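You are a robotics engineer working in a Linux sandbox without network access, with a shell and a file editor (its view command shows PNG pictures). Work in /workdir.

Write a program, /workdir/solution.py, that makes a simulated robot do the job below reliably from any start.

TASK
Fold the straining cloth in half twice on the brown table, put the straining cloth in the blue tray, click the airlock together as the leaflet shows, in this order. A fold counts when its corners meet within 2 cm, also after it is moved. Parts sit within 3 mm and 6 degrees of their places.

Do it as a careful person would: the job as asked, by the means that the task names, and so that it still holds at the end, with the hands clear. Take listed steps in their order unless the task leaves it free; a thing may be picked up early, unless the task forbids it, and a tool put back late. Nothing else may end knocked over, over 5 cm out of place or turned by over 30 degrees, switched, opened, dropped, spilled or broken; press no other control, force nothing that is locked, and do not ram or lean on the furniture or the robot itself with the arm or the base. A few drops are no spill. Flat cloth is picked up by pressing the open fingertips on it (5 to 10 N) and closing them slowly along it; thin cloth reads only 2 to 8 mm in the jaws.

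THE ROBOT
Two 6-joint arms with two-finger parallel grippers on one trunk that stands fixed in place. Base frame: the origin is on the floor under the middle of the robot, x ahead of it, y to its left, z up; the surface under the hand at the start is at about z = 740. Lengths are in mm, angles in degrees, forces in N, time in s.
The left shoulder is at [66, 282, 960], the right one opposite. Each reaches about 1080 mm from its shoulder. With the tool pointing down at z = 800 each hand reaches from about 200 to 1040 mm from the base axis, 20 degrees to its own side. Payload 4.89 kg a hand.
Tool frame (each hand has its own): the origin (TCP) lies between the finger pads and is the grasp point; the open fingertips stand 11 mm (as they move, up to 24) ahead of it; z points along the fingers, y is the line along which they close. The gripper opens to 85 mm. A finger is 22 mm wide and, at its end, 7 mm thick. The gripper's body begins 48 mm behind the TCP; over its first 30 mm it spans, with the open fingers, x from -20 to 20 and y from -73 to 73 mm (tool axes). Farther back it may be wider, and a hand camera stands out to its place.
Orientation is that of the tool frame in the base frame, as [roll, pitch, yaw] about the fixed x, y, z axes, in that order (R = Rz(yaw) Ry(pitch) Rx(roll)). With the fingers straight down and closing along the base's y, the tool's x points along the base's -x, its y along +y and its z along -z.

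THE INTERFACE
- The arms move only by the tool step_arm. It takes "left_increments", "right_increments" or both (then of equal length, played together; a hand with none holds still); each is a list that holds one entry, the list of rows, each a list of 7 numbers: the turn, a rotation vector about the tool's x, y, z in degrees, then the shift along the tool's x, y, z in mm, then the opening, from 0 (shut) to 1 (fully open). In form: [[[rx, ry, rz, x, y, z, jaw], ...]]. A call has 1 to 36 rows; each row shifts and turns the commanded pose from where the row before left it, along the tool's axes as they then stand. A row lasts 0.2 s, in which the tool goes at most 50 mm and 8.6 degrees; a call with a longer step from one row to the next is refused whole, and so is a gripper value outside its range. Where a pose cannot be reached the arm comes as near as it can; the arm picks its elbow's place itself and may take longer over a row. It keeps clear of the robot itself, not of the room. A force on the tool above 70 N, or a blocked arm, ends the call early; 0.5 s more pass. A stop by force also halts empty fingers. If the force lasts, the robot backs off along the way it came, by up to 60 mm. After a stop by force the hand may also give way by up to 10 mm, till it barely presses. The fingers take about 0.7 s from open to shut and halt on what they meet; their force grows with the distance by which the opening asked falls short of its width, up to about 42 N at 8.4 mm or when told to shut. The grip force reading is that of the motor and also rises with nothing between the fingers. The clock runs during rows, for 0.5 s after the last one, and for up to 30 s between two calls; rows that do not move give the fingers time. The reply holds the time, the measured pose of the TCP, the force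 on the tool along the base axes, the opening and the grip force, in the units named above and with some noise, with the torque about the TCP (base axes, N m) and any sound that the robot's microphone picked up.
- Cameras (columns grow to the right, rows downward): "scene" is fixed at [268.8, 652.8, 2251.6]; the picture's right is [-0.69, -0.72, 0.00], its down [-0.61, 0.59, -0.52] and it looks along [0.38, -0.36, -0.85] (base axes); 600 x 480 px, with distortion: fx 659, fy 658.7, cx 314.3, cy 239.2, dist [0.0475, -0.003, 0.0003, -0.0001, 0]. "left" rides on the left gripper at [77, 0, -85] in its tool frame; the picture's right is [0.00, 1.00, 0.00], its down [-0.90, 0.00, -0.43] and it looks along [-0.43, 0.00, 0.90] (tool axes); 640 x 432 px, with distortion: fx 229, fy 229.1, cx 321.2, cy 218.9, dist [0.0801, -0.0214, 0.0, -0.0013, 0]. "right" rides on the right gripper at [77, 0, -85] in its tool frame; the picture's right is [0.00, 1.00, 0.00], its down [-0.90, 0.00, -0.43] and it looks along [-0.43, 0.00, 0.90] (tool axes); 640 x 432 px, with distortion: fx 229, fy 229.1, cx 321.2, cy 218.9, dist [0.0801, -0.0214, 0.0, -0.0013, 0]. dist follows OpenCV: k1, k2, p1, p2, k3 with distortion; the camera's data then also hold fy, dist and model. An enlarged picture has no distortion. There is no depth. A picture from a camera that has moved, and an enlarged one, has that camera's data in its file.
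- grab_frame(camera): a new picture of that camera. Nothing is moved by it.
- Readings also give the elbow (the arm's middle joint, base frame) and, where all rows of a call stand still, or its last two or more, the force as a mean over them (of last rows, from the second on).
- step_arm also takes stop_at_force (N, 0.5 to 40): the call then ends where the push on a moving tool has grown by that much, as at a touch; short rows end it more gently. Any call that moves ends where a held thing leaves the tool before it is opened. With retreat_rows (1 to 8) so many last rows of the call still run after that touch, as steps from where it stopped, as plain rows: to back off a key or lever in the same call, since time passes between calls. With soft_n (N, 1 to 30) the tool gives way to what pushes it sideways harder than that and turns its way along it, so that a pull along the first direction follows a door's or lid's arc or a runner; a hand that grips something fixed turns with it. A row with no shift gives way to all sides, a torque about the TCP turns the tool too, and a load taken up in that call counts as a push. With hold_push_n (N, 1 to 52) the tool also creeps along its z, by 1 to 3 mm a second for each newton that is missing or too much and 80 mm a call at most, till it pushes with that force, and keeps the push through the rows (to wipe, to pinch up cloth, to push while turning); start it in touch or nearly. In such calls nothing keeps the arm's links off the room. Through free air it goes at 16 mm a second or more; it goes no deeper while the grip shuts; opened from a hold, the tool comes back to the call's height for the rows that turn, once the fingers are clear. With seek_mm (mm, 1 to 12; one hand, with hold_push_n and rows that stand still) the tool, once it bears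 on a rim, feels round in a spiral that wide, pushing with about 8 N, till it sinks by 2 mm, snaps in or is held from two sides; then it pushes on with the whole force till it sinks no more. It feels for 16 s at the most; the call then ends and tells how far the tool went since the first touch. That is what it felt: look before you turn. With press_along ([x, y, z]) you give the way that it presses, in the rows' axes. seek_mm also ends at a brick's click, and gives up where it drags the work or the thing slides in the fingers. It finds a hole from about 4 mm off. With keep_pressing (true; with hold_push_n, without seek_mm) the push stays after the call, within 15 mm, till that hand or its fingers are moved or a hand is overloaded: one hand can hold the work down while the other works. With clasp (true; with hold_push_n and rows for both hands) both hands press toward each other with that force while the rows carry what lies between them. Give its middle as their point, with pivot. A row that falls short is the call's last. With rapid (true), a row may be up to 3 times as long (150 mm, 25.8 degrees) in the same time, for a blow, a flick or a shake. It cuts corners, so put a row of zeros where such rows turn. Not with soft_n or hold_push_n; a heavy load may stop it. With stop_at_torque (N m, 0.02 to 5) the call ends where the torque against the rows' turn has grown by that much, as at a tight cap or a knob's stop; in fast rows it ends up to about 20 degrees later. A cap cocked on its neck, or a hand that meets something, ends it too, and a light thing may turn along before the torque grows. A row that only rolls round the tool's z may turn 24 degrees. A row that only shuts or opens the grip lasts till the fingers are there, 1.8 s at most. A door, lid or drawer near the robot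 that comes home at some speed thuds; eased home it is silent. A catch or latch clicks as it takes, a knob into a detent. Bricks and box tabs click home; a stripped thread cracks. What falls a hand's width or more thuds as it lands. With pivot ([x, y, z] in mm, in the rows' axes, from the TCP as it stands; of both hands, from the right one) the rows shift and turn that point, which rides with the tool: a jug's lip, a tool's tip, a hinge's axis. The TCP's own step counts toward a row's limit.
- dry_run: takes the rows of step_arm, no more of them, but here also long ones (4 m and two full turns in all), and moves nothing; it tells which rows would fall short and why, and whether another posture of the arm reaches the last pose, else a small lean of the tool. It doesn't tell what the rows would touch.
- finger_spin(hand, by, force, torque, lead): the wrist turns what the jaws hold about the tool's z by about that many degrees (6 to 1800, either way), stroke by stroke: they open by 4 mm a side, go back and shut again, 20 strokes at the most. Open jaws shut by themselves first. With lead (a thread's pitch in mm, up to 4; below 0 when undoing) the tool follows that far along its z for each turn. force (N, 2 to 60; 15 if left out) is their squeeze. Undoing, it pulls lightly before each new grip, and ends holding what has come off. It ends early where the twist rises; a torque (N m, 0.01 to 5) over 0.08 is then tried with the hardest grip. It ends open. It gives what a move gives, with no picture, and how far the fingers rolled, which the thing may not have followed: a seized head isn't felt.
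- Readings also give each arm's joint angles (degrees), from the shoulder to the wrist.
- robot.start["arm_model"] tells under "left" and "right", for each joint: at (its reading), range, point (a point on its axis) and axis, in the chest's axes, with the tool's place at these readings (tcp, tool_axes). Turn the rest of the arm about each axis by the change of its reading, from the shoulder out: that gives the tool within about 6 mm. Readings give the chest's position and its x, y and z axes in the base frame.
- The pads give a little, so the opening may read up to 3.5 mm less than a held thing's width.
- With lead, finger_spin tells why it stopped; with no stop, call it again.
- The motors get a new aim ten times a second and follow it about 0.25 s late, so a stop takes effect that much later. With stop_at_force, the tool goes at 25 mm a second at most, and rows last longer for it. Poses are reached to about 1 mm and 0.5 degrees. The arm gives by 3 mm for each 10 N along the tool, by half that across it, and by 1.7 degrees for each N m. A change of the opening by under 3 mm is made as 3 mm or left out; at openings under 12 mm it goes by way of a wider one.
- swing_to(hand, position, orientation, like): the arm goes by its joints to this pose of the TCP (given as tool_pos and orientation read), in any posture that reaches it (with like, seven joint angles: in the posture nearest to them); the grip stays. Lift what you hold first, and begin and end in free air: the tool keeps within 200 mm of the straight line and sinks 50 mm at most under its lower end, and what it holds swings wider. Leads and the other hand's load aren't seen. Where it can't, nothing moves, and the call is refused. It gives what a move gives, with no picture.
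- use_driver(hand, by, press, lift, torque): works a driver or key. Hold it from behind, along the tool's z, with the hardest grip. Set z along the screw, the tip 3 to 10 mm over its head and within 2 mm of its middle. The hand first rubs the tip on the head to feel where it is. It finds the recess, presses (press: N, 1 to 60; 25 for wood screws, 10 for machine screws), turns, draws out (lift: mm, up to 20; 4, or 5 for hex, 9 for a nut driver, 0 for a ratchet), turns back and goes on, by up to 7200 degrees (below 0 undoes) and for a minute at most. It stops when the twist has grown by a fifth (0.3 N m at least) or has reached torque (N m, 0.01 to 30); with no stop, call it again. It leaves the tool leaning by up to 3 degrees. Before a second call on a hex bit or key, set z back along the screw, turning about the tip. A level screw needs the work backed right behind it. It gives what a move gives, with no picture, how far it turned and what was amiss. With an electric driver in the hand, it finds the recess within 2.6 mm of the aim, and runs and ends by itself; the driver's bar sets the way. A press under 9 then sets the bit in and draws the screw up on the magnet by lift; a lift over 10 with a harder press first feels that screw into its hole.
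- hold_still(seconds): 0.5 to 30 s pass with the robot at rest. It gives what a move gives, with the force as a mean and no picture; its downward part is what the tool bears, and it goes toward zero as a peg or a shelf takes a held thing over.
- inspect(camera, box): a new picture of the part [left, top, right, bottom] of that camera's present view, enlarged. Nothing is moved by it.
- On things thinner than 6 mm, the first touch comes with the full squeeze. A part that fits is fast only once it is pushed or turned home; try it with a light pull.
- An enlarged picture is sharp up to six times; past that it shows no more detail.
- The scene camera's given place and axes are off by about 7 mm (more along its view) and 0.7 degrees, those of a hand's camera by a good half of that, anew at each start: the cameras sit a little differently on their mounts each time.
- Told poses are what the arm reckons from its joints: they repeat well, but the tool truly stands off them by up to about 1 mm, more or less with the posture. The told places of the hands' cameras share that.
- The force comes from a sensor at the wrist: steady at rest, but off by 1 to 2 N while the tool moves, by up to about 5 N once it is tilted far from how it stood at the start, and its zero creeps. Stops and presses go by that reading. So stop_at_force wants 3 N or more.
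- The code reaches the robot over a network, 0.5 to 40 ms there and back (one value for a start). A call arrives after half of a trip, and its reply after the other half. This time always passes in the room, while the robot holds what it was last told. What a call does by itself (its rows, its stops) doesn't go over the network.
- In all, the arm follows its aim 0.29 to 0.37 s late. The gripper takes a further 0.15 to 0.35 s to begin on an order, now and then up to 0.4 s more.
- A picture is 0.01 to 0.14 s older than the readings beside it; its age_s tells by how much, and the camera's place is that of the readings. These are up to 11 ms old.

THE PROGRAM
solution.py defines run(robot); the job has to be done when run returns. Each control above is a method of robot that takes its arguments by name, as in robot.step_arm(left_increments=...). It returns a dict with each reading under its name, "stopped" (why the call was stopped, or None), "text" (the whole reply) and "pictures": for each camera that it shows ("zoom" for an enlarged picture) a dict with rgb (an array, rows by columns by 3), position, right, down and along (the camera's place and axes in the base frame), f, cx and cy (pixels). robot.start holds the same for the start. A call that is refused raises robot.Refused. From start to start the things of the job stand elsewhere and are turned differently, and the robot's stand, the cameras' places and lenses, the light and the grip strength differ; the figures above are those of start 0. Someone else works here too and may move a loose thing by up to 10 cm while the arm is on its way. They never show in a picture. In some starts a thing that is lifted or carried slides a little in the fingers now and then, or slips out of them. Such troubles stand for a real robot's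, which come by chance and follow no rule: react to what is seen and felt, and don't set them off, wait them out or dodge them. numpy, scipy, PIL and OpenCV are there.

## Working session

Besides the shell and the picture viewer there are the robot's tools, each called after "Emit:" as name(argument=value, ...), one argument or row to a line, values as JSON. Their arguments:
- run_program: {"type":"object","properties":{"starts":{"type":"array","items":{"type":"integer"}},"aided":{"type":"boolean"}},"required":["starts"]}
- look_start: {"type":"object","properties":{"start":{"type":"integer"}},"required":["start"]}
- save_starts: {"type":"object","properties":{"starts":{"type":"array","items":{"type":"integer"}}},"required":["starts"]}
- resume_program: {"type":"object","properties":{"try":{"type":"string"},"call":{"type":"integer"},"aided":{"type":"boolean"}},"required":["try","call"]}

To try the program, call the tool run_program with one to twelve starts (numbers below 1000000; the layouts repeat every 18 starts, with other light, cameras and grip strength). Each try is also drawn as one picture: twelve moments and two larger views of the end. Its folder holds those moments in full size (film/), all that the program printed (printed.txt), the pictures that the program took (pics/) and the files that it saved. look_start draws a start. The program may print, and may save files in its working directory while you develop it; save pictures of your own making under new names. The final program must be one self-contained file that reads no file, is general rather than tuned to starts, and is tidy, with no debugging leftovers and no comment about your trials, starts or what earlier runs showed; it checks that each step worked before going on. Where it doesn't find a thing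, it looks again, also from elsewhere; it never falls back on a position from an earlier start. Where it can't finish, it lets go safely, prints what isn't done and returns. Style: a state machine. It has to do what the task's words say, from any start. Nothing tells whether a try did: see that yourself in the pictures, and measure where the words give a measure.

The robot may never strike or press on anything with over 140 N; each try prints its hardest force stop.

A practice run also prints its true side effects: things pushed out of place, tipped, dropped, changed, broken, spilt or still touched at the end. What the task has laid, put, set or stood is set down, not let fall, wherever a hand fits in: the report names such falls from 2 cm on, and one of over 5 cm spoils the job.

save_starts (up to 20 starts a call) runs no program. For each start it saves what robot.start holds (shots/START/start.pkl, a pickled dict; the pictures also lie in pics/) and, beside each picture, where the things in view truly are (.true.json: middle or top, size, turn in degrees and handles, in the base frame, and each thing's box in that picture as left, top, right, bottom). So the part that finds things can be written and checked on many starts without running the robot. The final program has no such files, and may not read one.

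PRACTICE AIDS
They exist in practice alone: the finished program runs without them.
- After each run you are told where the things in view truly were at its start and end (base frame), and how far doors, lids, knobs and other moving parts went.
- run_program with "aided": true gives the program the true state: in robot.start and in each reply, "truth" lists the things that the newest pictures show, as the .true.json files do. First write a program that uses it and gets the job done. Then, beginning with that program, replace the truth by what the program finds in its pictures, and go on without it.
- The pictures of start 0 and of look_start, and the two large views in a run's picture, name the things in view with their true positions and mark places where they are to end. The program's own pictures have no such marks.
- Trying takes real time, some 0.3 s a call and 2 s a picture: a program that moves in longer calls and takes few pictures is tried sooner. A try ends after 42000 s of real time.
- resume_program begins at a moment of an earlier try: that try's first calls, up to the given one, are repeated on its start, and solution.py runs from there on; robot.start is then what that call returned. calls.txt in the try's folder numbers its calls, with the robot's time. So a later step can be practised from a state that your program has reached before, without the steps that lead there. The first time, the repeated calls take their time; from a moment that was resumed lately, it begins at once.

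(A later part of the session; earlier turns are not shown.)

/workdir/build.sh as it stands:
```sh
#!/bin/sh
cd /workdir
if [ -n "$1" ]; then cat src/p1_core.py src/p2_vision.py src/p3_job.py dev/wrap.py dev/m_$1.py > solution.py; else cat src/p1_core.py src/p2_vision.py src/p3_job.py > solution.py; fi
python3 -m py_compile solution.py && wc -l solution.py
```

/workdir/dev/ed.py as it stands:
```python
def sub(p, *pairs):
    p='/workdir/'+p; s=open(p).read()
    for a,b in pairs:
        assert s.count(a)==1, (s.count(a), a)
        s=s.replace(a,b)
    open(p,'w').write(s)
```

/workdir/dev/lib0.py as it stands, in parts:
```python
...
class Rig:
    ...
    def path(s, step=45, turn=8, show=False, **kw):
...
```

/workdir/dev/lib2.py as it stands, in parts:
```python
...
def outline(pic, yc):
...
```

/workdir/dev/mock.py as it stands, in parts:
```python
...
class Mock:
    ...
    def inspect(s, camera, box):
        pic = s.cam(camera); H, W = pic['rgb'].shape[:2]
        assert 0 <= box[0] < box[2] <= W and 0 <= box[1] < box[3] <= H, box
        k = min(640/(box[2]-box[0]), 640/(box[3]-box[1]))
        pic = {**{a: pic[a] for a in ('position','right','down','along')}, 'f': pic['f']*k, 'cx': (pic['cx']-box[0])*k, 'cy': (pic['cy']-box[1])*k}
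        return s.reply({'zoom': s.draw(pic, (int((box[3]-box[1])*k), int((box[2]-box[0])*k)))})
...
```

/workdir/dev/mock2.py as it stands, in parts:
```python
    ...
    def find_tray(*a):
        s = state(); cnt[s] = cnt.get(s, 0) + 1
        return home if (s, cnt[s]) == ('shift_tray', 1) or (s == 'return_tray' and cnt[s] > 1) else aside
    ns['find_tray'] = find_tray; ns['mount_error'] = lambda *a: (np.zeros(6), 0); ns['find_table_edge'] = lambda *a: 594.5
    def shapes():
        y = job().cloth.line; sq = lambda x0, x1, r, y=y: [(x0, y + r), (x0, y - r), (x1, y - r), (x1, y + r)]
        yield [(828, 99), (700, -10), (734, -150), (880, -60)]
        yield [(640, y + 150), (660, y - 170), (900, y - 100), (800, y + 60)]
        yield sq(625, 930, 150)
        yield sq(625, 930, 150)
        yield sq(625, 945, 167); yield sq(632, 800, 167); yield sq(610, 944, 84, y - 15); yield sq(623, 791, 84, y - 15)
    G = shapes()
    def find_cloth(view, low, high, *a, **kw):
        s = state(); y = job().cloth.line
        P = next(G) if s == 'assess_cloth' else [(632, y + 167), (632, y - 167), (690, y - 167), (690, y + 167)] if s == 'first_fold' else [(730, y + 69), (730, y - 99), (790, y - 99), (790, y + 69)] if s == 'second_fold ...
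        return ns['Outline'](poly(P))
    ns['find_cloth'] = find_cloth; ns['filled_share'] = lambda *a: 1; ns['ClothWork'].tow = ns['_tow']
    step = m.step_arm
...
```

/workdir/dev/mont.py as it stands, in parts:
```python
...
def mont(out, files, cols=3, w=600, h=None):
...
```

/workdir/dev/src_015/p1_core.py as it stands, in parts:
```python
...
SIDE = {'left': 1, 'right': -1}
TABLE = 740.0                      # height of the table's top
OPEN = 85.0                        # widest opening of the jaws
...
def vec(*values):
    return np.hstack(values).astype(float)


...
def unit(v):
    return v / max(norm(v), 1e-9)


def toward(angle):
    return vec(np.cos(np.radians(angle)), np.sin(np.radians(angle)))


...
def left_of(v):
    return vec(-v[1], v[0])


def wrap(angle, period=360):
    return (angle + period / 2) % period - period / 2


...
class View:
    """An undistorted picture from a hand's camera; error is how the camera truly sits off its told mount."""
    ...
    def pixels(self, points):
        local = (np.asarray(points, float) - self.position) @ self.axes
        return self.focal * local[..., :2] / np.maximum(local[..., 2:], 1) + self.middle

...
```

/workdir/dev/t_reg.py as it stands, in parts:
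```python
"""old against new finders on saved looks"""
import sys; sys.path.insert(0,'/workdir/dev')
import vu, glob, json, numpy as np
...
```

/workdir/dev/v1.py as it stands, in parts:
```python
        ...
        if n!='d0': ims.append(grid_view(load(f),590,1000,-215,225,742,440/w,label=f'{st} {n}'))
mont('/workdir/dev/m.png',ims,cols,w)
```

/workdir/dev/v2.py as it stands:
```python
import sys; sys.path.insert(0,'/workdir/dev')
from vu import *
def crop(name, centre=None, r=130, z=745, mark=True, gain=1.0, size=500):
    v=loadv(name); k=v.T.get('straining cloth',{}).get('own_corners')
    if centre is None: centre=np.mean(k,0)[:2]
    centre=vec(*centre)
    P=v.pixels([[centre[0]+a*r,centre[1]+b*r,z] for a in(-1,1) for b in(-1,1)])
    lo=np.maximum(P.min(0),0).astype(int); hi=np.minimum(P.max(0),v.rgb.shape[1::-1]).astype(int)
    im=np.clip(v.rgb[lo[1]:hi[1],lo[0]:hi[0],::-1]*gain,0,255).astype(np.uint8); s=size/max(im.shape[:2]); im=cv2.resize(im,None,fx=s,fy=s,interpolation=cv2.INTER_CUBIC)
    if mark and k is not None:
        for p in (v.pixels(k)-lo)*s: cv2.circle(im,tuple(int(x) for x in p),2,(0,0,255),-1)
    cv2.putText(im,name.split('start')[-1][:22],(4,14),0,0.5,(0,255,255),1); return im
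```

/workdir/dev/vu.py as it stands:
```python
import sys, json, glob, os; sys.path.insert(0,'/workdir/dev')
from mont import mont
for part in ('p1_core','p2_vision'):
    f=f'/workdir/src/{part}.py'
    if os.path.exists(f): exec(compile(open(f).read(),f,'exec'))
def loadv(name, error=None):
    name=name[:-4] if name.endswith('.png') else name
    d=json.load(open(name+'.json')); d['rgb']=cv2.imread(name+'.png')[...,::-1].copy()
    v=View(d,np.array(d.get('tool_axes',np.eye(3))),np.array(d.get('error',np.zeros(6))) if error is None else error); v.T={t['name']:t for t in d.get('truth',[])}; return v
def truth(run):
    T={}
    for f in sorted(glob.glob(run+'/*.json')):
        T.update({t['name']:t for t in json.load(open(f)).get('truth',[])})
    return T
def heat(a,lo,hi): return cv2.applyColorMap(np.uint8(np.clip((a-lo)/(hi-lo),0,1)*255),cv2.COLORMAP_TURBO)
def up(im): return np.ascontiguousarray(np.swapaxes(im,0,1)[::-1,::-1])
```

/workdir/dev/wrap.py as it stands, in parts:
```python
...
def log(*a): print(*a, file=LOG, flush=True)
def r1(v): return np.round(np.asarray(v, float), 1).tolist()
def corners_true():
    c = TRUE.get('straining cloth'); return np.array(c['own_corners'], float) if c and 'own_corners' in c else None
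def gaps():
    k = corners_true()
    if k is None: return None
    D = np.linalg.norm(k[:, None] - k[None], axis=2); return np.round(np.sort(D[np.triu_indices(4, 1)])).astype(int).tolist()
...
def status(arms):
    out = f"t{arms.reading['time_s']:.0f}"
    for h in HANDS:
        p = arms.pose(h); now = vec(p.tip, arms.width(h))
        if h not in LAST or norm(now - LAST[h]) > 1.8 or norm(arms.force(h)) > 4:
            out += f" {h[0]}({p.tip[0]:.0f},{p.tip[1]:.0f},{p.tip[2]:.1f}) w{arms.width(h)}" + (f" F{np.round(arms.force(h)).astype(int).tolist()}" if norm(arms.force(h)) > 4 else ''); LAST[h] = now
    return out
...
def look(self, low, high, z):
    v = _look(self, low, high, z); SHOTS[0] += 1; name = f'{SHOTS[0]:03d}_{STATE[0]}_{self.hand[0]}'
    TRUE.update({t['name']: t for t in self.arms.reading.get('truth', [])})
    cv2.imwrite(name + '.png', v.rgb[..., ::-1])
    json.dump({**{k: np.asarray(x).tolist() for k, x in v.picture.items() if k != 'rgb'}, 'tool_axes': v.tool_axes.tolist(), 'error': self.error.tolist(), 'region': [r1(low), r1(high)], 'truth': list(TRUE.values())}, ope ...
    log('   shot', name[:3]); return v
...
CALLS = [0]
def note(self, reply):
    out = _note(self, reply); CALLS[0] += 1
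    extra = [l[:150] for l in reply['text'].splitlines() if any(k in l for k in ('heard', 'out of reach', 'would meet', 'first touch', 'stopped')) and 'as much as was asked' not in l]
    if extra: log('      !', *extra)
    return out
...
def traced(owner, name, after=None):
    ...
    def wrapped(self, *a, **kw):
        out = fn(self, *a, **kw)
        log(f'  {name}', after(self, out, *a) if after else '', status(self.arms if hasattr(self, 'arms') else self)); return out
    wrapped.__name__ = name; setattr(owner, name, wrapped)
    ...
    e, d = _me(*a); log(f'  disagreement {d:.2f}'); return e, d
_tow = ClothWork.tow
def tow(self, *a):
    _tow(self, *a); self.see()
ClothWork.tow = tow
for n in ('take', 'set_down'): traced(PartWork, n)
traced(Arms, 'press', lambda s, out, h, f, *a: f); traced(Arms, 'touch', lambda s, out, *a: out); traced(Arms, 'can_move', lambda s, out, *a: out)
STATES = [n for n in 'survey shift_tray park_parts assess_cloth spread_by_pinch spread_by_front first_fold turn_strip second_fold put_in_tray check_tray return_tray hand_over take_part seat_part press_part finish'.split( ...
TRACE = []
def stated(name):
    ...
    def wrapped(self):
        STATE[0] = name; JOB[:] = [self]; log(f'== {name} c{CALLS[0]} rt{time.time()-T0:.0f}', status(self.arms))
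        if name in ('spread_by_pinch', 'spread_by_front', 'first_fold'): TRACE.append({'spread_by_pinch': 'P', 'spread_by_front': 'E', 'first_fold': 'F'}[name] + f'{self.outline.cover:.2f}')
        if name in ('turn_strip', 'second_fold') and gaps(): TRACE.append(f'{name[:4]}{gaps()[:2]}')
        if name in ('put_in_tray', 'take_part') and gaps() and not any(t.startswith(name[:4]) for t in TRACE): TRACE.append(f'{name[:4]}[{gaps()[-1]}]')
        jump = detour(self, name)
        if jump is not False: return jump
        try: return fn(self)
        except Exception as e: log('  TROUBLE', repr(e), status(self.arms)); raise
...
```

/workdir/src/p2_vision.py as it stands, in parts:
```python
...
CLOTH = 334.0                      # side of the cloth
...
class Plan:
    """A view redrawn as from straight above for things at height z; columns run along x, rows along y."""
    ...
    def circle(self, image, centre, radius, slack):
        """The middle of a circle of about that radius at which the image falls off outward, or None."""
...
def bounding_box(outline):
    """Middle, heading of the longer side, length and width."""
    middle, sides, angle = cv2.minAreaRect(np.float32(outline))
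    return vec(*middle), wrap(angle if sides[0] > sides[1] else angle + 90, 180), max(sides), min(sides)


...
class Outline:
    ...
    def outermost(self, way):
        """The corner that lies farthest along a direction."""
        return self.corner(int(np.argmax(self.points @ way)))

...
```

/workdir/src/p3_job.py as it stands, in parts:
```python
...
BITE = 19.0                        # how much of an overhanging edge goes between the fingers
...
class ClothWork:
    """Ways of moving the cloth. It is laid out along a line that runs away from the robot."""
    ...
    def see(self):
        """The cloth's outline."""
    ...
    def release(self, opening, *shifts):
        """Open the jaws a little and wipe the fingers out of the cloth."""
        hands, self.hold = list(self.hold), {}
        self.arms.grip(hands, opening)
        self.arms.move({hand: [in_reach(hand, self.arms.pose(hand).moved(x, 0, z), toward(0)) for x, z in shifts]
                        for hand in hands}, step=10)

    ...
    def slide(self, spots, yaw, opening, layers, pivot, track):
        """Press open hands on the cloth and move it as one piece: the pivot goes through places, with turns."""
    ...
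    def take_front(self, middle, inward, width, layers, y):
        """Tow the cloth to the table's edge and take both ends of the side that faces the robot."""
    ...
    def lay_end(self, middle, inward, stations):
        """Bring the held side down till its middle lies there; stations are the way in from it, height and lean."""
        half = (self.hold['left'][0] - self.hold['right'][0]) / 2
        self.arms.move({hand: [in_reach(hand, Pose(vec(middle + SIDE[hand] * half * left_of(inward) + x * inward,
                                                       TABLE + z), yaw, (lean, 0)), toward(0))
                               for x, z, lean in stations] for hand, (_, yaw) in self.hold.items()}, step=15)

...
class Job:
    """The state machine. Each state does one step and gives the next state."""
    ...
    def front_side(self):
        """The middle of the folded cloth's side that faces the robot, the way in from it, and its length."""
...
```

```bash
cd /workdir && python3 dev/t_reg.py '01[45]_*' 2>&1 | grep -vE "^(274|275|280|286)/" | head -20
python3 - <<'EOF'
import sys; sys.path.insert(0,'/workdir/dev')
from ed import sub
sub('dev/wrap.py',
("""_tow = ClothWork.tow
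def tow(self, *a):
    _tow(self, *a); self.see()
ClothWork.tow = tow
""","""def peek(arms, tag, cams=('left', 'right'), box=(170, 60, 470, 300), scene=None):
    for c in cams:
        if c == 'scene':
            S = arms.robot.start['pictures']['scene']; v = View(S, np.eye(3), np.zeros(6)); m = v.pixels(scene); r = 75
            b = [int(x) for x in (*np.clip(m - r, 0, (440, 320)), *np.clip(m + r, 160, (600, 480)))]
        else: b = list(box)
        rep = arms.note(arms.robot.inspect(camera=c, box=b)); TRUE.update({t['name']: t for t in rep.get('truth', [])})
        cv2.imwrite(f'p{SHOTS[0]:03d}_{STATE[0]}_{tag}_{c[0]}.png', np.asarray(rep['pictures']['zoom']['rgb'])[..., ::-1])
    k = corners_true(); log(f'  peek {tag}', None if k is None else k.round().astype(int).tolist(), gaps())
def around(owner, name, before=None, after=None):
    fn = getattr(owner, name)
    def wrapped(self, *a, **kw):
        if before: before(self, *a)
        out = fn(self, *a, **kw)
        if after: after(self, *a)
        return out
    wrapped.__name__ = name; setattr(owner, name, wrapped)
"""),
("check_tray return_tray","check_tray fetch_tray push_in return_tray"),
("""        if name in ('put_in_tray', 'take_part')""","""        if name in ('put_in_tray', 'return_tray')"""),
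("""status(self.arms if hasattr(self, 'arms') else self)); return out""","""status(self.arms if hasattr(self, 'arms') else self)); return out"""))
EOF
cat > dev/m_full.py <<'EOF'
START = int(os.getcwd().split('start')[-1].split('_')[0])
FLIP = START % 18 in (3, 7, 10, 14)
def detour(job, name):
    if name.startswith('spread') and (sum(t[0] in 'PEF' for t in TRACE) > 5 or any(t.startswith(('turn', 'seco')) for t in TRACE)): return job.return_tray
    if name == 'check_tray' and TRACE.count('ct') > 1: return job.return_tray
    if name == 'check_tray': TRACE.append('ct')
    return False
folding = lambda: STATE[0] in ('first_fold', 'second_fold', 'put_in_tray')
around(ClothWork, 'tow', after=lambda s, *a: peek(s.arms, 'towed', ['right']))
around(ClothWork, 'take_overhang', after=lambda s, *a: peek(s.arms, 'taken'))
around(ClothWork, 'hang_front', after=lambda s, *a: STATE[0] == 'second_fold' and peek(s.arms, 'hangs', ['scene'], scene=(545, s.line, 900)))
around(ClothWork, 'release', before=lambda s, *a: folding() and peek(s.arms, 'laid'))
_carry = ClothWork.carry
def carry(self, *st, **kw):
    _carry(self, *st, **kw)
    if STATE[0] == 'put_in_tray': peek(self.arms, 'hangs', ['scene'], scene=(680, self.line, 850))
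ClothWork.carry = carry
if FLIP:
    def second_fold(self):
        STATE[0] = 'second_fold'; log('== second_fold FLIP', f'c{CALLS[0]}'); TRACE.append(f'secoFLIP{gaps()[:2]}')
        cloth = self.cloth; middle, inward, width = self.front_side()
        cloth.take_front(middle, inward, width, 2, cloth.line + 20)
        cloth.carry((-4, 14, 62), (-40, 50, 58), (-75, 87, 50), step=25); R = CLOTH / 2 - BITE
        cloth.carry(*[(30 + R * toward(a)[0], .9 * R * toward(a)[1], l) for a, l in ((120, 40), (90, 15), (65, 0))], step=25)
        c = []
        for hand, (y, _) in cloth.hold.items():
            low, high = (cloth.edge + 135, y - 80), (cloth.edge + 260, y + 70)
            c.append(find_cloth(self.bench.camera[hand].look(low, high, TABLE), low, high, least=600).outermost(vec(1, SIDE[hand])))
        along = unit(c[0] - c[1]); log('  corners', r1(c))
        cloth.lay_end(c[1] + width / 2 * along, -left_of(along), ((-BITE - 30, 62, -11), (-BITE - 12, 26, -20), (-BITE - 8, 13, -22)))
        cloth.release(22, (36, 1), (44, 27))
        self.outline = cloth.see(); TRACE.append(f'flipped{gaps()[-1]}'); m, a, _, _ = bounding_box(self.outline.points); a = wrap(a, 90)
        cloth.slide({'right': m}, -80, OPEN, 4, m, [(m + (15 * min(1, t / 45), 0), t * (180 - a) / 180) for t in range(15, 181, 15)])
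        self.folds = 2
        return self.assess_cloth
    Job.second_fold = second_fold
EOF
sed -i "s/; ns\['ClothWork'\].tow = ns\['_tow'\]//; s/yield sq(623, 791, 84, y - 15)/yield from [sq(632, 800, 84, y + 20)] * 4/; s/yield sq(610, 944, 84, y - 15)/yield sq(610, 944, 84, y)/; s/\[(730, y + 69), (730, y - 99), (790, y - 99), (790, y + 69)\]/[(632, y + 104), (632, y - 64), (690, y - 64), (690, y + 104)]/; s/else aside\[0\] + 84/else np.array([722.5, y - 201]) + 84/" dev/mock2.py
python3 - <<'EOF'
import sys; sys.path.insert(0,'/workdir/dev')
from ed import sub
sub('dev/mock2.py',("        return home if","        if s in ('put_in_tray', 'check_tray') or (s == 'fetch_tray' and cnt[s] > 1): return np.array([722.5, job().cloth.line - 201]), 0\n        return home if"))
EOF
./build.sh full && python3 dev/mock2.py 0 9 2>&1 | tail -30
```

```text
259/018_return_tray_r.png find_tray [array([ 727.5, -466.5]), array([ 727.5, -465. ])]
266/030_take_part_l.png find_cap [array([662.2, -23.3]), None]
266/036_seat_part_l.png find_jar [None, array([903.7, 182.4])]
266/038_seat_part_l.png find_jar [None, array([903.6, 182.7])]
1014
1459 solution.py
--- 0
done
P0.22 P0.42 E0.82 P0.82 F0.96 turn[320, 320] seco[320, 320] put_[460] ct retu[460] rt=6
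sim time 551
--- 9
done
P0.22 P0.42 E0.82 P0.82 F0.96 turn[320, 320] seco[320, 320] put_[460] ct retu[460] rt=6
sim time 551
```

Emit:
run_program(
  starts=[288,291,292,293,294,295,297,298,300,302,304,305],
  aided=true,
)

```text
start 288: the program ran to its end; ended at 602 s after 350 calls; force stops 0; side effects: none; picture: runs/016_start288/film.png
truly, at the start (base frame, mm): straining cloth middle [805.0, -14.0, 760.0], its own corners [[813.0, 72.0, 741.0], [895.0, 36.0, 754.0], [722.0, -89.0, 741.0], [772.0, 51.0, 749.0]], 26% lying open; tray top [795.0, -273.0, 744.0], turned -88.0 degrees; starter jar middle [919.0, 266.0, 804.0], turned -61.0 degrees; airlock bell middle [883.0, -92.0, 756.0], turned -7.0 degrees; airlock chamber middle [798.0, 217.0, 781.0], turned 5.0 degrees; airlock cap middle [969.0, -310.0, 748.0], turned 26.0 degrees; drying block middle [798.0, 217.0, 752.0], turned -85.0 degrees; blue tray middle [795.0, -273.0, 751.0], turned -88.0 degrees
truly, at the end (base frame, mm): straining cloth middle [802.0, -277.0, 746.0], its own corners [[721.0, -354.0, 746.0], [721.0, -351.0, 746.0], [725.0, -358.0, 745.0], [727.0, -361.0, 745.0]], 27% lying open; brown table top [918.0, -25.0, 740.0], turned -90.0 degrees; tray top [797.0, -271.0, 744.0], turned -88.0 degrees; starter jar middle [919.0, 266.0, 804.0], turned -61.0 degrees; airlock bell middle [919.0, 266.0, 906.0], turned 28.0 degrees; airlock chamber middle [919.0, 266.0, 886.0], turned 13.0 degrees; airlock cap middle [919.0, 266.0, 921.0], turned 79.0 degrees; drying block middle [798.0, 217.0, 752.0], turned -85.0 degrees; blue tray middle [797.0, -271.0, 751.0], turned -88.0 degrees
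hand_over: the bell has been moved
done
P0.26 P0.54 F0.89 turn[4, 5] seco[3, 5] put_[10] ct retu[11] rt=3582

start 291: the program ran to its end; ended at 582 s after 332 calls; force stops 0; side effects: none; picture: runs/016_start291/film.png
truly, at the start (base frame, mm): straining cloth middle [805.0, -14.0, 760.0], its own corners [[813.0, 72.0, 741.0], [895.0, 36.0, 754.0], [722.0, -89.0, 741.0], [772.0, 51.0, 749.0]], 26% lying open; brown table top [918.0, -25.0, 740.0], turned -90.0 degrees; tray top [736.0, -326.0, 744.0], turned -95.0 degrees; starter jar middle [934.0, 195.0, 804.0], turned -89.0 degrees; airlock bell middle [1020.0, -190.0, 756.0], turned -14.0 degrees; airlock chamber middle [663.0, 226.0, 781.0], turned 34.0 degrees; airlock cap middle [933.0, -301.0, 748.0], turned 9.0 degrees; blue tray middle [736.0, -326.0, 751.0], turned -95.0 degrees; drying block middle [663.0, 226.0, 752.0], turned -56.0 degrees
truly, at the end (base frame, mm): straining cloth middle [737.0, -319.0, 747.0], its own corners [[664.0, -237.0, 750.0], [668.0, -241.0, 753.0], [662.0, -231.0, 745.0], [663.0, -230.0, 745.0]], 26% lying open; brown table top [918.0, -25.0, 740.0], turned -90.0 degrees; tray top [736.0, -324.0, 744.0], turned -94.0 degrees; starter jar middle [934.0, 195.0, 804.0], turned -89.0 degrees; airlock bell middle [936.0, 194.0, 906.0], turned 20.0 degrees; airlock chamber middle [934.0, 195.0, 886.0], turned 38.0 degrees; airlock cap middle [934.0, 195.0, 921.0], turned 48.0 degrees; drying block middle [663.0, 226.0, 752.0], turned -56.0 degrees; blue tray middle [736.0, -324.0, 751.0], turned -94.0 degrees
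done
P0.26 P0.54 F0.89 turn[3, 3] secoFLIP[3, 3] flipped10 put_[16] ct retu[14] rt=3734

start 292: the program ran to its end; ended at 504 s after 283 calls; force stops 0; side effects: none; picture: runs/016_start292/film.png
truly, at the start (base frame, mm): straining cloth middle [805.0, -14.0, 760.0], its own corners [[813.0, 72.0, 741.0], [895.0, 36.0, 754.0], [722.0, -89.0, 741.0], [772.0, 51.0, 749.0]], 26% lying open; brown table top [918.0, -25.0, 740.0], turned -90.0 degrees; tray top [791.0, -305.0, 744.0], turned -90.0 degrees; starter jar middle [933.0, 280.0, 804.0], turned -114.0 degrees; airlock bell middle [1075.0, -145.0, 756.0], turned -6.0 degrees; airlock chamber middle [729.0, 138.0, 781.0], turned 11.0 degrees; airlock cap middle [975.0, -296.0, 748.0], turned 13.0 degrees; drying block middle [729.0, 138.0, 752.0], turned -79.0 degrees
truly, at the end (base frame, mm): straining cloth middle [769.0, -72.0, 744.0], its own corners [[612.0, -226.0, 741.0], [617.0, 30.0, 742.0], [942.0, 23.0, 754.0], [932.0, -199.0, 742.0]], 76% lying open; brown table top [918.0, -25.0, 740.0], turned -90.0 degrees; tray top [792.0, -308.0, 744.0], turned -90.0 degrees; starter jar middle [933.0, 280.0, 804.0], turned -114.0 degrees; airlock bell middle [1090.0, -77.0, 756.0], turned -6.0 degrees; airlock chamber middle [933.0, 280.0, 886.0], turned 23.0 degrees; airlock cap middle [905.0, -554.0, 748.0], turned -3.0 degrees; blue tray middle [792.0, -308.0, 751.0], turned -90.0 degrees; drying block middle [729.0, 138.0, 752.0], turned -79.0 degrees
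spread_by_pinch: a pinch came up empty
hand_over: the bell has been moved
hand_over: the right hand cannot reach [1088.  -78.]
hand_over: the right hand cannot reach [1088.  -78.]
hand_over: the right hand cannot reach [1088.  -78.]
hand_over: the right hand cannot reach [1088.  -78.]
hand_over: the right hand cannot reach [1088.  -78.]
hand_over: the right hand cannot reach [1088.  -78.]
hand_over: the right hand cannot reach [1088.  -78.]
hand_over: the right hand cannot reach [1088.  -78.]
giving up: hand_over has been tried too often
not done: folding the cloth twice, laying it in the tray, clicking the airlock together
P0.26 P0.51 P0.61 P0.53 E0.69 P0.87 retu[433] rt=3174

start 293: the program ran to its end; ended at 593 s after 346 calls; force stops 0; side effects: none; picture: runs/016_start293/film.png
truly, at the start (base frame, mm): straining cloth middle [805.0, -14.0, 760.0], its own corners [[813.0, 72.0, 741.0], [895.0, 36.0, 754.0], [722.0, -89.0, 741.0], [772.0, 51.0, 749.0]], 26% lying open; brown table top [918.0, -25.0, 740.0], turned -90.0 degrees; tray top [759.0, -331.0, 744.0], turned -70.0 degrees; starter jar middle [856.0, 265.0, 804.0], turned -120.0 degrees; airlock bell middle [921.0, -99.0, 756.0], turned -39.0 degrees; airlock chamber middle [713.0, 221.0, 781.0], turned -25.0 degrees; airlock cap middle [963.0, -319.0, 748.0], turned -17.0 degrees; drying block middle [713.0, 221.0, 752.0], turned -115.0 degrees; blue tray middle [759.0, -331.0, 751.0], turned -70.0 degrees
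truly, at the end (base frame, mm): straining cloth middle [764.0, -335.0, 746.0], its own corners [[716.0, -436.0, 748.0], [711.0, -430.0, 747.0], [712.0, -436.0, 746.0], [709.0, -438.0, 745.0]], 27% lying open; brown table top [918.0, -25.0, 740.0], turned -90.0 degrees; tray top [761.0, -331.0, 744.0], turned -71.0 degrees; starter jar middle [856.0, 265.0, 804.0], turned -120.0 degrees; airlock bell middle [855.0, 265.0, 906.0], turned -6.0 degrees; airlock chamber middle [856.0, 265.0, 886.0], turned -19.0 degrees; airlock cap middle [856.0, 265.0, 921.0], turned 32.0 degrees; drying block middle [713.0, 221.0, 752.0], turned -115.0 degrees; blue tray middle [761.0, -331.0, 751.0], turned -71.0 degrees
return_tray: the fingers met something at the tray's wall
done
P0.26 P0.54 F0.90 turn[4, 9] seco[5, 10] put_[10] ct retu[9] rt=3556

start 294: the program ran to its end; ended at 628 s after 364 calls; force stops 0; side effects: none; picture: runs/016_start294/film.png
truly, at the start (base frame, mm): straining cloth middle [805.0, -14.0, 760.0], its own corners [[813.0, 72.0, 741.0], [895.0, 36.0, 754.0], [722.0, -89.0, 741.0], [772.0, 51.0, 749.0]], 26% lying open; brown table top [918.0, -25.0, 740.0], turned -90.0 degrees; tray top [787.0, -336.0, 744.0], turned -88.0 degrees; starter jar middle [872.0, 275.0, 804.0], turned -109.0 degrees; airlock bell middle [1065.0, -206.0, 756.0], turned -4.0 degrees; airlock chamber middle [741.0, 232.0, 781.0], turned -19.0 degrees; airlock cap middle [949.0, -271.0, 748.0], turned -33.0 degrees; drying block middle [741.0, 232.0, 752.0], turned -109.0 degrees
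truly, at the end (base frame, mm): straining cloth middle [797.0, -318.0, 749.0], its own corners [[708.0, -418.0, 745.0], [705.0, -405.0, 745.0], [697.0, -314.0, 747.0], [696.0, -314.0, 746.0]], 31% lying open; brown table top [918.0, -25.0, 740.0], turned -90.0 degrees; tray top [789.0, -335.0, 744.0], turned -89.0 degrees; starter jar middle [872.0, 275.0, 804.0], turned -109.0 degrees; airlock bell middle [871.0, 277.0, 906.0], turned 49.0 degrees; airlock chamber middle [872.0, 275.0, 886.0], turned -10.0 degrees; airlock cap middle [872.0, 275.0, 921.0], turned 15.0 degrees; drying block middle [741.0, 232.0, 752.0], turned -109.0 degrees; blue tray middle [789.0, -335.0, 751.0], turned -89.0 degrees
check_tray: the cloth is not wholly in the tray
check_tray: the cloth is not wholly in the tray
hand_over: the bell has been moved
not done: laying it in the tray
P0.26 P0.55 F0.89 turn[4, 7] seco[4, 8] put_[26] ct ct retu[104] rt=3693

start 295: the program ran to its end; ended at 718 s after 389 calls; force stops 0; side effects: none; picture: runs/016_start295/film.png
truly, at the start (base frame, mm): straining cloth middle [805.0, -14.0, 760.0], its own corners [[813.0, 72.0, 741.0], [895.0, 36.0, 754.0], [722.0, -89.0, 741.0], [772.0, 51.0, 749.0]], 26% lying open; brown table top [918.0, -25.0, 740.0], turned -90.0 degrees; tray top [791.0, -272.0, 744.0], turned -88.0 degrees; starter jar middle [855.0, 267.0, 804.0], turned -119.0 degrees; airlock bell middle [942.0, -174.0, 756.0], turned -34.0 degrees; airlock chamber middle [704.0, 136.0, 781.0], turned -25.0 degrees; airlock cap middle [1015.0, -297.0, 748.0], turned 11.0 degrees; drying block middle [704.0, 136.0, 752.0], turned -115.0 degrees; blue tray middle [791.0, -272.0, 751.0], turned -88.0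 degrees
truly, at the end (base frame, mm): straining cloth middle [793.0, -270.0, 746.0], its own corners [[711.0, -193.0, 745.0], [712.0, -189.0, 752.0], [711.0, -198.0, 750.0], [713.0, -198.0, 751.0]], 27% lying open; brown table top [918.0, -25.0, 740.0], turned -90.0 degrees; tray top [791.0, -271.0, 744.0], turned -89.0 degrees; starter jar middle [855.0, 267.0, 804.0], turned -119.0 degrees; airlock bell middle [853.0, 266.0, 906.0], turned 7.0 degrees; airlock chamber middle [855.0, 267.0, 886.0], turned -12.0 degrees; airlock cap middle [855.0, 267.0, 921.0], turned 59.0 degrees; drying block middle [704.0, 136.0, 752.0], turned -115.0 degrees; blue tray middle [791.0, -271.0, 751.0], turned -89.0 degrees
done
P0.26 P0.56 E0.62 P0.89 F0.83 turn[2, 10] secoFLIP[1, 11] flipped12 put_[12] ct retu[9] rt=4586

start 297: the program ran to its end; ended at 643 s after 365 calls; force stops 0; side effects: none; picture: runs/016_start297/film.png
truly, at the start (base frame, mm): straining cloth middle [805.0, -14.0, 760.0], its own corners [[813.0, 72.0, 741.0], [895.0, 36.0, 754.0], [722.0, -89.0, 741.0], [772.0, 51.0, 749.0]], 26% lying open; brown table top [918.0, -25.0, 740.0], turned -90.0 degrees; tray top [773.0, -298.0, 744.0], turned -88.0 degrees; starter jar middle [731.0, 147.0, 804.0], turned -88.0 degrees; airlock bell middle [1077.0, -153.0, 756.0], turned -16.0 degrees; airlock chamber middle [759.0, 258.0, 781.0], turned -32.0 degrees; airlock cap middle [954.0, -271.0, 748.0], turned 17.0 degrees; drying block middle [759.0, 258.0, 752.0], turned -122.0 degrees; blue tray middle [773.0, -298.0, 751.0], turned -88.0 degrees
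truly, at the end (base frame, mm): straining cloth middle [779.0, -301.0, 747.0], its own corners [[703.0, -384.0, 747.0], [697.0, -376.0, 748.0], [702.0, -384.0, 745.0], [705.0, -386.0, 747.0]], 27% lying open; brown table top [918.0, -25.0, 740.0], turned -90.0 degrees; tray top [773.0, -298.0, 744.0], turned -88.0 degrees; starter jar middle [730.0, 145.0, 804.0], turned -88.0 degrees; airlock bell middle [729.0, 145.0, 906.0], turned 6.0 degrees; airlock chamber middle [730.0, 145.0, 886.0], turned 39.0 degrees; airlock cap middle [730.0, 145.0, 921.0], turned 41.0 degrees; drying block middle [759.0, 258.0, 752.0], turned -122.0 degrees; blue tray middle [773.0, -298.0, 751.0], turned -88.0 degrees; airlock leaflet middle [1013.0, 278.0, 873.0], turned -89.0 degrees
press_part: the left hand stopped short of [732. 148. 925.]: None
hand_over: the cap has been moved
done
P0.26 P0.55 F0.89 turn[2, 9] seco[2, 9] put_[9] ct retu[12] rt=3751

start 298: the program ran to its end; ended at 620 s after 388 calls; force stops 0; side effects: none; picture: runs/016_start298/film.png
truly, at the start (base frame, mm): straining cloth middle [805.0, -14.0, 760.0], its own corners [[813.0, 72.0, 741.0], [895.0, 36.0, 754.0], [722.0, -89.0, 741.0], [772.0, 51.0, 749.0]], 26% lying open; brown table top [918.0, -25.0, 740.0], turned -90.0 degrees; tray top [763.0, -295.0, 744.0], turned -85.0 degrees; starter jar middle [947.0, 258.0, 804.0], turned -92.0 degrees; airlock bell middle [917.0, -112.0, 756.0], turned -14.0 degrees; airlock chamber middle [781.0, 160.0, 781.0], turned -10.0 degrees; airlock cap middle [993.0, -290.0, 748.0], turned 31.0 degrees; blue tray middle [763.0, -295.0, 751.0], turned -85.0 degrees; drying block middle [781.0, 160.0, 752.0], turned -100.0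 degrees
truly, at the end (base frame, mm): straining cloth middle [773.0, -52.0, 744.0], its own corners [[624.0, -202.0, 754.0], [606.0, 40.0, 748.0], [939.0, 55.0, 750.0], [930.0, -205.0, 741.0]], 79% lying open; brown table top [918.0, -25.0, 740.0], turned -90.0 degrees; tray top [764.0, -297.0, 744.0], turned -85.0 degrees; starter jar middle [947.0, 258.0, 804.0], turned -92.0 degrees; airlock bell middle [700.0, -13.0, 751.0], turned -56.0 degrees; airlock chamber middle [947.0, 258.0, 886.0], turned -4.0 degrees; airlock cap middle [993.0, -290.0, 748.0], turned 31.0 degrees; blue tray middle [764.0, -297.0, 751.0], turned -85.0 degrees; drying block middle [781.0, 160.0, 752.0], turned -100.0 degrees
spread_by_front: the overhanging side was not taken flat
hand_over: the right hand stopped short of [698. -14. 792.]: stopped in row 8 (right hand): the held thing left the tool; the commanded pose is now the measured one
take_part: the bell is not where it was
take_part: the bell is not where it was
take_part: the bell is not where it was
take_part: the bell is not where it was
take_part: the bell is not where it was
take_part: the bell is not where it was
take_part: the bell is not where it was
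giving up: take_part has been tried too often
not done: folding the cloth twice, laying it in the tray, clicking the airlock together
P0.26 P0.51 E0.67 P0.67 E0.72 P0.88 retu[428] rt=3333

start 300: the program ran to its end; ended at 674 s after 417 calls; force stops 0; side effects: none; picture: runs/016_start300/film.png
truly, at the start (base frame, mm): straining cloth middle [805.0, -14.0, 760.0], its own corners [[813.0, 72.0, 741.0], [895.0, 36.0, 754.0], [722.0, -89.0, 741.0], [772.0, 51.0, 749.0]], 26% lying open; brown table top [918.0, -25.0, 740.0], turned -90.0 degrees; tray top [764.0, -309.0, 744.0], turned -82.0 degrees; starter jar middle [868.0, 297.0, 804.0], turned -76.0 degrees; airlock bell middle [903.0, -92.0, 756.0], turned 20.0 degrees; airlock chamber middle [732.0, 254.0, 781.0], turned 9.0 degrees; airlock cap middle [958.0, -268.0, 748.0], turned 12.0 degrees; blue tray middle [764.0, -309.0, 751.0], turned -82.0 degrees; drying block middle [732.0, 254.0, 752.0], turned -81.0 degrees
truly, at the end (base frame, mm): straining cloth middle [770.0, -70.0, 742.0], its own corners [[939.0, 76.0, 742.0], [941.0, -154.0, 742.0], [613.0, -179.0, 748.0], [604.0, 84.0, 741.0]], 83% lying open; brown table top [918.0, -25.0, 740.0], turned -90.0 degrees; tray top [767.0, -313.0, 744.0], turned -82.0 degrees; starter jar middle [868.0, 297.0, 804.0], turned -76.0 degrees; airlock bell middle [697.0, -10.0, 757.0], turned 31.0 degrees; airlock chamber middle [868.0, 297.0, 886.0], turned 14.0 degrees; airlock cap middle [973.0, -554.0, 748.0], turned -9.0 degrees; drying block middle [732.0, 254.0, 752.0], turned -81.0 degrees; blue tray middle [767.0, -313.0, 751.0], turned -82.0 degrees
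park_parts: the right hand stopped short of [ 976. -555.  782.]: stopped in row 6 (right hand): the held thing left the tool; the commanded pose is now the measured one
first_fold: the overhanging side was not taken flat
take_part: the bell is not where it was
take_part: the bell is not where it was
take_part: the bell is not where it was
take_part: the bell is not where it was
take_part: the bell is not where it was
take_part: the bell is not where it was
take_part: the bell is not where it was
giving up: take_part has been tried too often
not done: folding the cloth twice, laying it in the tray, clicking the airlock together
P0.26 P0.55 F0.89 P0.73 E0.76 P0.88 retu[425] rt=3643

start 302: the program ran to its end; ended at 603 s after 349 calls; force stops 0; side effects: none; picture: runs/016_start302/film.png
truly, at the start (base frame, mm): straining cloth middle [805.0, -14.0, 760.0], its own corners [[813.0, 72.0, 741.0], [895.0, 36.0, 754.0], [722.0, -89.0, 741.0], [772.0, 51.0, 749.0]], 26% lying open; brown table top [918.0, -25.0, 740.0], turned -90.0 degrees; tray top [742.0, -318.0, 744.0], turned -93.0 degrees; starter jar middle [903.0, 182.0, 804.0], turned -76.0 degrees; airlock bell middle [883.0, -114.0, 756.0], turned 34.0 degrees; airlock chamber middle [745.0, 277.0, 781.0], turned 4.0 degrees; airlock cap middle [1069.0, -167.0, 748.0], turned 8.0 degrees; blue tray middle [742.0, -318.0, 751.0], turned -93.0 degrees
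truly, at the end (base frame, mm): straining cloth middle [731.0, -317.0, 746.0], its own corners [[651.0, -238.0, 747.0], [654.0, -244.0, 754.0], [653.0, -236.0, 745.0], [647.0, -233.0, 745.0]], 25% lying open; brown table top [918.0, -25.0, 740.0], turned -90.0 degrees; tray top [743.0, -319.0, 744.0], turned -93.0 degrees; starter jar middle [903.0, 182.0, 804.0], turned -76.0 degrees; airlock bell middle [903.0, 183.0, 906.0], turned 67.0 degrees; airlock chamber middle [903.0, 182.0, 886.0], turned 1.0 degrees; airlock cap middle [903.0, 182.0, 921.0], turned 45.0 degrees; drying block middle [745.0, 277.0, 752.0], turned -86.0 degrees; blue tray middle [743.0, -319.0, 751.0], turned -93.0 degrees
done
P0.26 P0.53 F0.89 turn[4, 7] secoFLIP[6, 6] flipped12 put_[17] ct retu[15] rt=3524

start 304: the program ran to its end; ended at 652 s after 375 calls; force stops 0; side effects: none; picture: runs/016_start304/film.png
truly, at the start (base frame, mm): straining cloth middle [805.0, -14.0, 760.0], its own corners [[813.0, 72.0, 741.0], [895.0, 36.0, 754.0], [722.0, -89.0, 741.0], [772.0, 51.0, 749.0]], 26% lying open; brown table top [918.0, -25.0, 740.0], turned -90.0 degrees; tray top [744.0, -329.0, 744.0], turned -88.0 degrees; starter jar middle [946.0, 267.0, 804.0], turned -103.0 degrees; airlock bell middle [859.0, -102.0, 756.0], turned -24.0 degrees; airlock chamber middle [694.0, 209.0, 781.0], turned 34.0 degrees; airlock cap middle [958.0, -281.0, 748.0], turned -11.0 degrees; drying block middle [694.0, 209.0, 752.0], turned -56.0 degrees
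truly, at the end (base frame, mm): straining cloth middle [741.0, -334.0, 747.0], its own corners [[662.0, -409.0, 748.0], [659.0, -403.0, 747.0], [652.0, -404.0, 746.0], [648.0, -406.0, 745.0]], 26% lying open; brown table top [918.0, -25.0, 740.0], turned -90.0 degrees; tray top [745.0, -330.0, 744.0], turned -88.0 degrees; starter jar middle [946.0, 267.0, 804.0], turned -103.0 degrees; airlock bell middle [946.0, 266.0, 906.0], turned -1.0 degrees; airlock chamber middle [946.0, 267.0, 886.0], turned 42.0 degrees; airlock cap middle [946.0, 267.0, 921.0], turned 30.0 degrees; drying block middle [694.0, 209.0, 752.0], turned -56.0 degrees; blue tray middle [745.0, -330.0, 751.0], turned -88.0 degrees
hand_over: the cap has been moved
done
P0.26 P0.55 F0.89 turn[4, 8] seco[3, 7] put_[9] ct retu[15] rt=3986

start 305: the program ran to its end; ended at 592 s after 336 calls; force stops 0; side effects: none; picture: runs/016_start305/film.png
truly, at the start (base frame, mm): straining cloth middle [805.0, -14.0, 760.0], its own corners [[813.0, 72.0, 741.0], [895.0, 36.0, 754.0], [722.0, -89.0, 741.0], [772.0, 51.0, 749.0]], 26% lying open; brown table top [918.0, -25.0, 740.0], turned -90.0 degrees; tray top [799.0, -301.0, 744.0], turned -91.0 degrees; starter jar middle [882.0, 235.0, 804.0], turned -110.0 degrees; airlock bell middle [999.0, -103.0, 756.0], turned 25.0 degrees; airlock chamber middle [663.0, 174.0, 781.0], turned -28.0 degrees; airlock cap middle [962.0, -300.0, 748.0], turned -25.0 degrees; blue tray middle [799.0, -301.0, 751.0], turned -91.0 degrees; drying block middle [663.0, 174.0, 752.0], turned -118.0 degrees
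truly, at the end (base frame, mm): straining cloth middle [802.0, -301.0, 747.0], its own corners [[725.0, -378.0, 752.0], [721.0, -370.0, 747.0], [719.0, -375.0, 746.0], [715.0, -378.0, 745.0]], 27% lying open; brown table top [918.0, -25.0, 740.0], turned -90.0 degrees; tray top [799.0, -297.0, 744.0], turned -91.0 degrees; starter jar middle [882.0, 235.0, 804.0], turned -110.0 degrees; airlock bell middle [880.0, 236.0, 906.0], turned 51.0 degrees; airlock chamber middle [882.0, 235.0, 886.0], turned -18.0 degrees; airlock cap middle [882.0, 235.0, 921.0], turned 22.0 degrees; drying block middle [663.0, 174.0, 752.0], turned -118.0 degrees; blue tray middle [799.0, -297.0, 751.0], turned -91.0 degrees
take_part: the bell has been moved
done
P0.26 P0.54 F0.89 turn[6, 10] seco[6, 10] put_[11] ct retu[12] rt=3793
```

```bash
cd /workdir && python3 - <<'EOF'
import sys; sys.path.insert(0,'/workdir/dev')
from v2 import *
ims=[]
for s in (292,298,300,295):
    fs=sorted(glob.glob(f'/workdir/runs/016_start{s}/*_assess_cloth_r.png'))[1:7]
    for f in fs:
        v=loadv(f); p=Plan(v,(560,-330),(990,130),TABLE+2); 
        pix=v.pixels(np.dstack([p.x,p.y,np.full_like(p.x,742)])).astype(np.float32); im=cv2.remap(v.rgb[...,::-1].copy(),pix[...,0],pix[...,1],cv2.INTER_LINEAR)
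        for k in v.T['straining cloth']['own_corners']: cv2.circle(im,(int(k[0]-560),int(k[1]+330)),5,(0,0,255),-1)
        im=up(im); cv2.putText(im,f.split('start')[-1][:7],(4,24),0,0.9,(0,255,255),2); ims.append(im)
    ims+= [np.zeros((430,460,3),np.uint8)]*(6-len(fs))
mont('/workdir/dev/m.png',ims,6,270)
EOF
for s in 292 298 300; do echo "## $s"; awk '/== assess/{p=1} /== return_tray/{p=0} p' runs/016_start$s/log.txt | grep -E "==|pinch|edges|TROUBLE|take_over|taut" | grep -v assess | sed -E 's/ rt[0-9]+//; s/ +/ /g; s/, /,/g' | cut -c1-150; done
```

```text
## 292
 edges [840,106][732,-152] L280 m234; [732,-152][905,42] L261 m219; [840,106][696,-33] L200 m197; [732,-152][840,106] L280 m150
== spread_by_pinch c81 t117
 pinch t141 l(840,76,766.7) w2.4 r(753,-115,766.0) w1.9
 pull_taut t150 l(542,59,1090.5) w2.4 r(543,-286,1091.2) w1.9
 edges [664,-103][884,-350] L330 m407 clean; [879,86][664,-103] L287 m369 clean; [908,76][664,-103] L303 m345; [664,-103][918,-322] L335 m342
== spread_by_pinch c95 t164
 pinch t191 l(700,-94,765.8) w1.9 r(874,-287,765.5) w3.2
 pull_taut t197 l(542,-1,1089.8) w1.9 r(542,-258,1090.1) w3.2
 edges [916,17][620,-37] L302 m379 clean; [620,-37][730,-260] L249 m317; [948,-285][916,17] L303 m298; [890,-305][916,17] L323 m267
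== spread_by_pinch c109 t211
 TROUBLE Trouble('a pinch came up empty') t232 l(902,-20,751.2) w48.3 r(647,-67,745.7) w48.0
 edges [908,6][612,-59] L303 m365; [940,-292][908,6] L299 m292; [612,-59][714,-234] L202 m282; [878,-309][908,6] L316 m261
== spread_by_pinch c121 t242
 pinch t263 l(895,-30,768.8) w1.9 r(661,-75,765.6) w2.9
 pull_taut t270 l(543,34,1091.8) w1.6 r(543,-216,1091.9) w2.9
 edges [619,18][682,-274] L299 m402 clean; [915,51][619,18] L298 m356 clean; [682,-274][924,-229] L247 m285 clean; [924,-229][915,51] L280 m274 clean
== spread_by_front c135 t284
 take_overhang t305 l(590,42,742.1) w1.9 r(590,-224,742.9) w1.6
 pull_taut t312 l(543,42,1093.6) w1.9 r(542,-224,1093.9) w1.6
 edges [610,64][596,-236] L301 m405 clean; [596,-236][931,-239] L335 m376 clean; [948,52][610,64] L338 m373 clean; [931,-239][948,52] L291 m307 clean
== spread_by_pinch c156 t326
## 298
 edges [824,102][732,-153] L271 m238; [732,-153][906,41] L261 m223; [824,102][698,-36] L187 m188; [906,41][698,-36] L222 m126
== spread_by_pinch c81 t118
 pinch t138 l(837,72,767.8) w2.0 r(753,-117,766.3) w2.0
 pull_taut t147 l(543,78,1089.4) w2.0 r(542,-266,1089.1) w2.0
 edges [666,-75][868,-343] L336 m401 clean; [887,120][666,-75] L295 m373; [666,-75][904,-303] L330 m316
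== spread_by_pinch c95 t161
 pinch t186 l(702,-66,765.6) w2.4 r(862,-289,765.3) w2.7
 pull_taut t192 l(542,18,1089.0) w2.4 r(542,-252,1089.2) w2.7
 edges [914,36][614,-7] L303 m378 clean; [614,-7][690,-263] L267 m363 clean; [907,-300][914,36] L336 m323; [690,-263][907,-300] L221 m270
== spread_by_front c109 t206
 TROUBLE Trouble('the overhanging side was not taken flat') t238 l(568,71,890.1) w63.9 r(569,-214,888.0) w63.6
 edges [588,55][572,-200] L255 m343 clean; [572,-200][835,-291] L279 m341; [873,49][588,55] L285 m338 clean; [835,-291][873,49] L342 m323 clean
== push_in c127 t247
 edges [873,50][584,27] L290 m345 clean; [839,-286][873,50] L338 m326 clean; [590,-188][839,-286] L268 m326 clean; [584,27][590,-188] L215 m302
== spread_by_pinch c135 t259
 pinch t279 l(852,11,766.4) w2.4 r(617,3,765.6) w2.4
 pull_taut t286 l(543,51,1090.7) w2.4 r(542,-194,1090.6) w2.4
 edges [633,69][654,-232] L302 m413 clean; [921,78][633,69] L288 m356 clean; [654,-232][920,-217] L267 m293; [920,-217][921,78] L295 m279
== spread_by_front c149 t300
 take_overhang t322 l(590,63,742.4) w2.0 r(589,-207,742.8) w1.5
 pull_taut t328 l(542,61,1093.8) w2.0 r(542,-204,1093.7) w1.5
 edges [603,74][599,-219] L293 m389 clean; [940,76][603,74] L337 m377 clean; [599,-219][933,-216] L334 m362 clean; [933,-216][940,76] L292 m306 clean
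== spread_by_pinch c170 t343
## 300
 edges [823,104][733,-151] L271 m235; [733,-151][899,43] L256 m208; [823,104][698,-34] L187 m191; [899,43][698,-34] L216 m122
== spread_by_pinch c119 t174
 pinch t193 l(836,74,766.5) w2.0 r(754,-116,765.3) w2.0
 pull_taut t202 l(542,103,1090.4) w2.0 r(543,-244,1089.7) w2.0
 edges [652,-59][856,-315] L328 m404 clean; [893,138][652,-59] L311 m388 clean; [652,-59][901,-278] L332 m308
== spread_by_pinch c133 t216
 pinch t238 l(689,-50,765.6) w2.4 r(866,-273,765.5) w2.0
 pull_taut t244 l(543,72,1089.8) w2.4 r(543,-211,1090.4) w2.0
 edges [616,96][612,-237] L333 m409 clean; [612,-237][912,-242] L300 m361 clean; [916,92][616,96] L300 m349 clean; [912,-242][916,92] L334 m332 clean
== first_fold c147 t259
 TROUBLE Trouble('the overhanging side was not taken flat') t286 l(567,105,890.5) w63.9 r(568,-246,887.6) w64.4
 edges [585,93][579,-232] L325 m418 clean; [870,99][585,93] L285 m353 clean; [579,-232][871,-238] L293 m346 clean; [871,-238][870,99] L337 m331 clean
== push_in c165 t296
 edges [589,63][595,-223] L287 m360; [595,-223][882,-239] L287 m333; [882,-239][870,99] L338 m332 clean; [870,99][589,63] L283 m316 clean
== push_in c173 t308
 edges [620,68][593,-213] L282 m375; [882,-239][869,99] L338 m333 clean; [593,-213][882,-239] L291 m326; [869,99][620,68] L251 m301
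== spread_by_pinch c181 t321
 pinch t351 l(617,-183,766.6) w2.4 r(861,-206,765.1) w2.0
 pull_taut t358 l(543,54,1090.3) w2.4 r(543,-194,1089.6) w2.0
 edges [611,67][644,-234] L303 m406 clean; [911,78][611,67] L301 m362 clean; [644,-234][932,-212] L289 m330 clean; [932,-212][911,78] L290 m290 clean
== spread_by_front c195 t372
 take_overhang t394 l(591,64,742.1) w1.5 r(590,-205,742.0) w2.0
 pull_taut t401 l(543,64,1093.8) w1.2 r(542,-205,1095.2) w2.0
 edges [605,80][603,-218] L298 m404 clean; [603,-218][937,-221] L334 m377 clean; [940,75][605,80] L336 m375 clean; [937,-221][940,75] L296 m313 clean
== spread_by_pinch c216 t416
```

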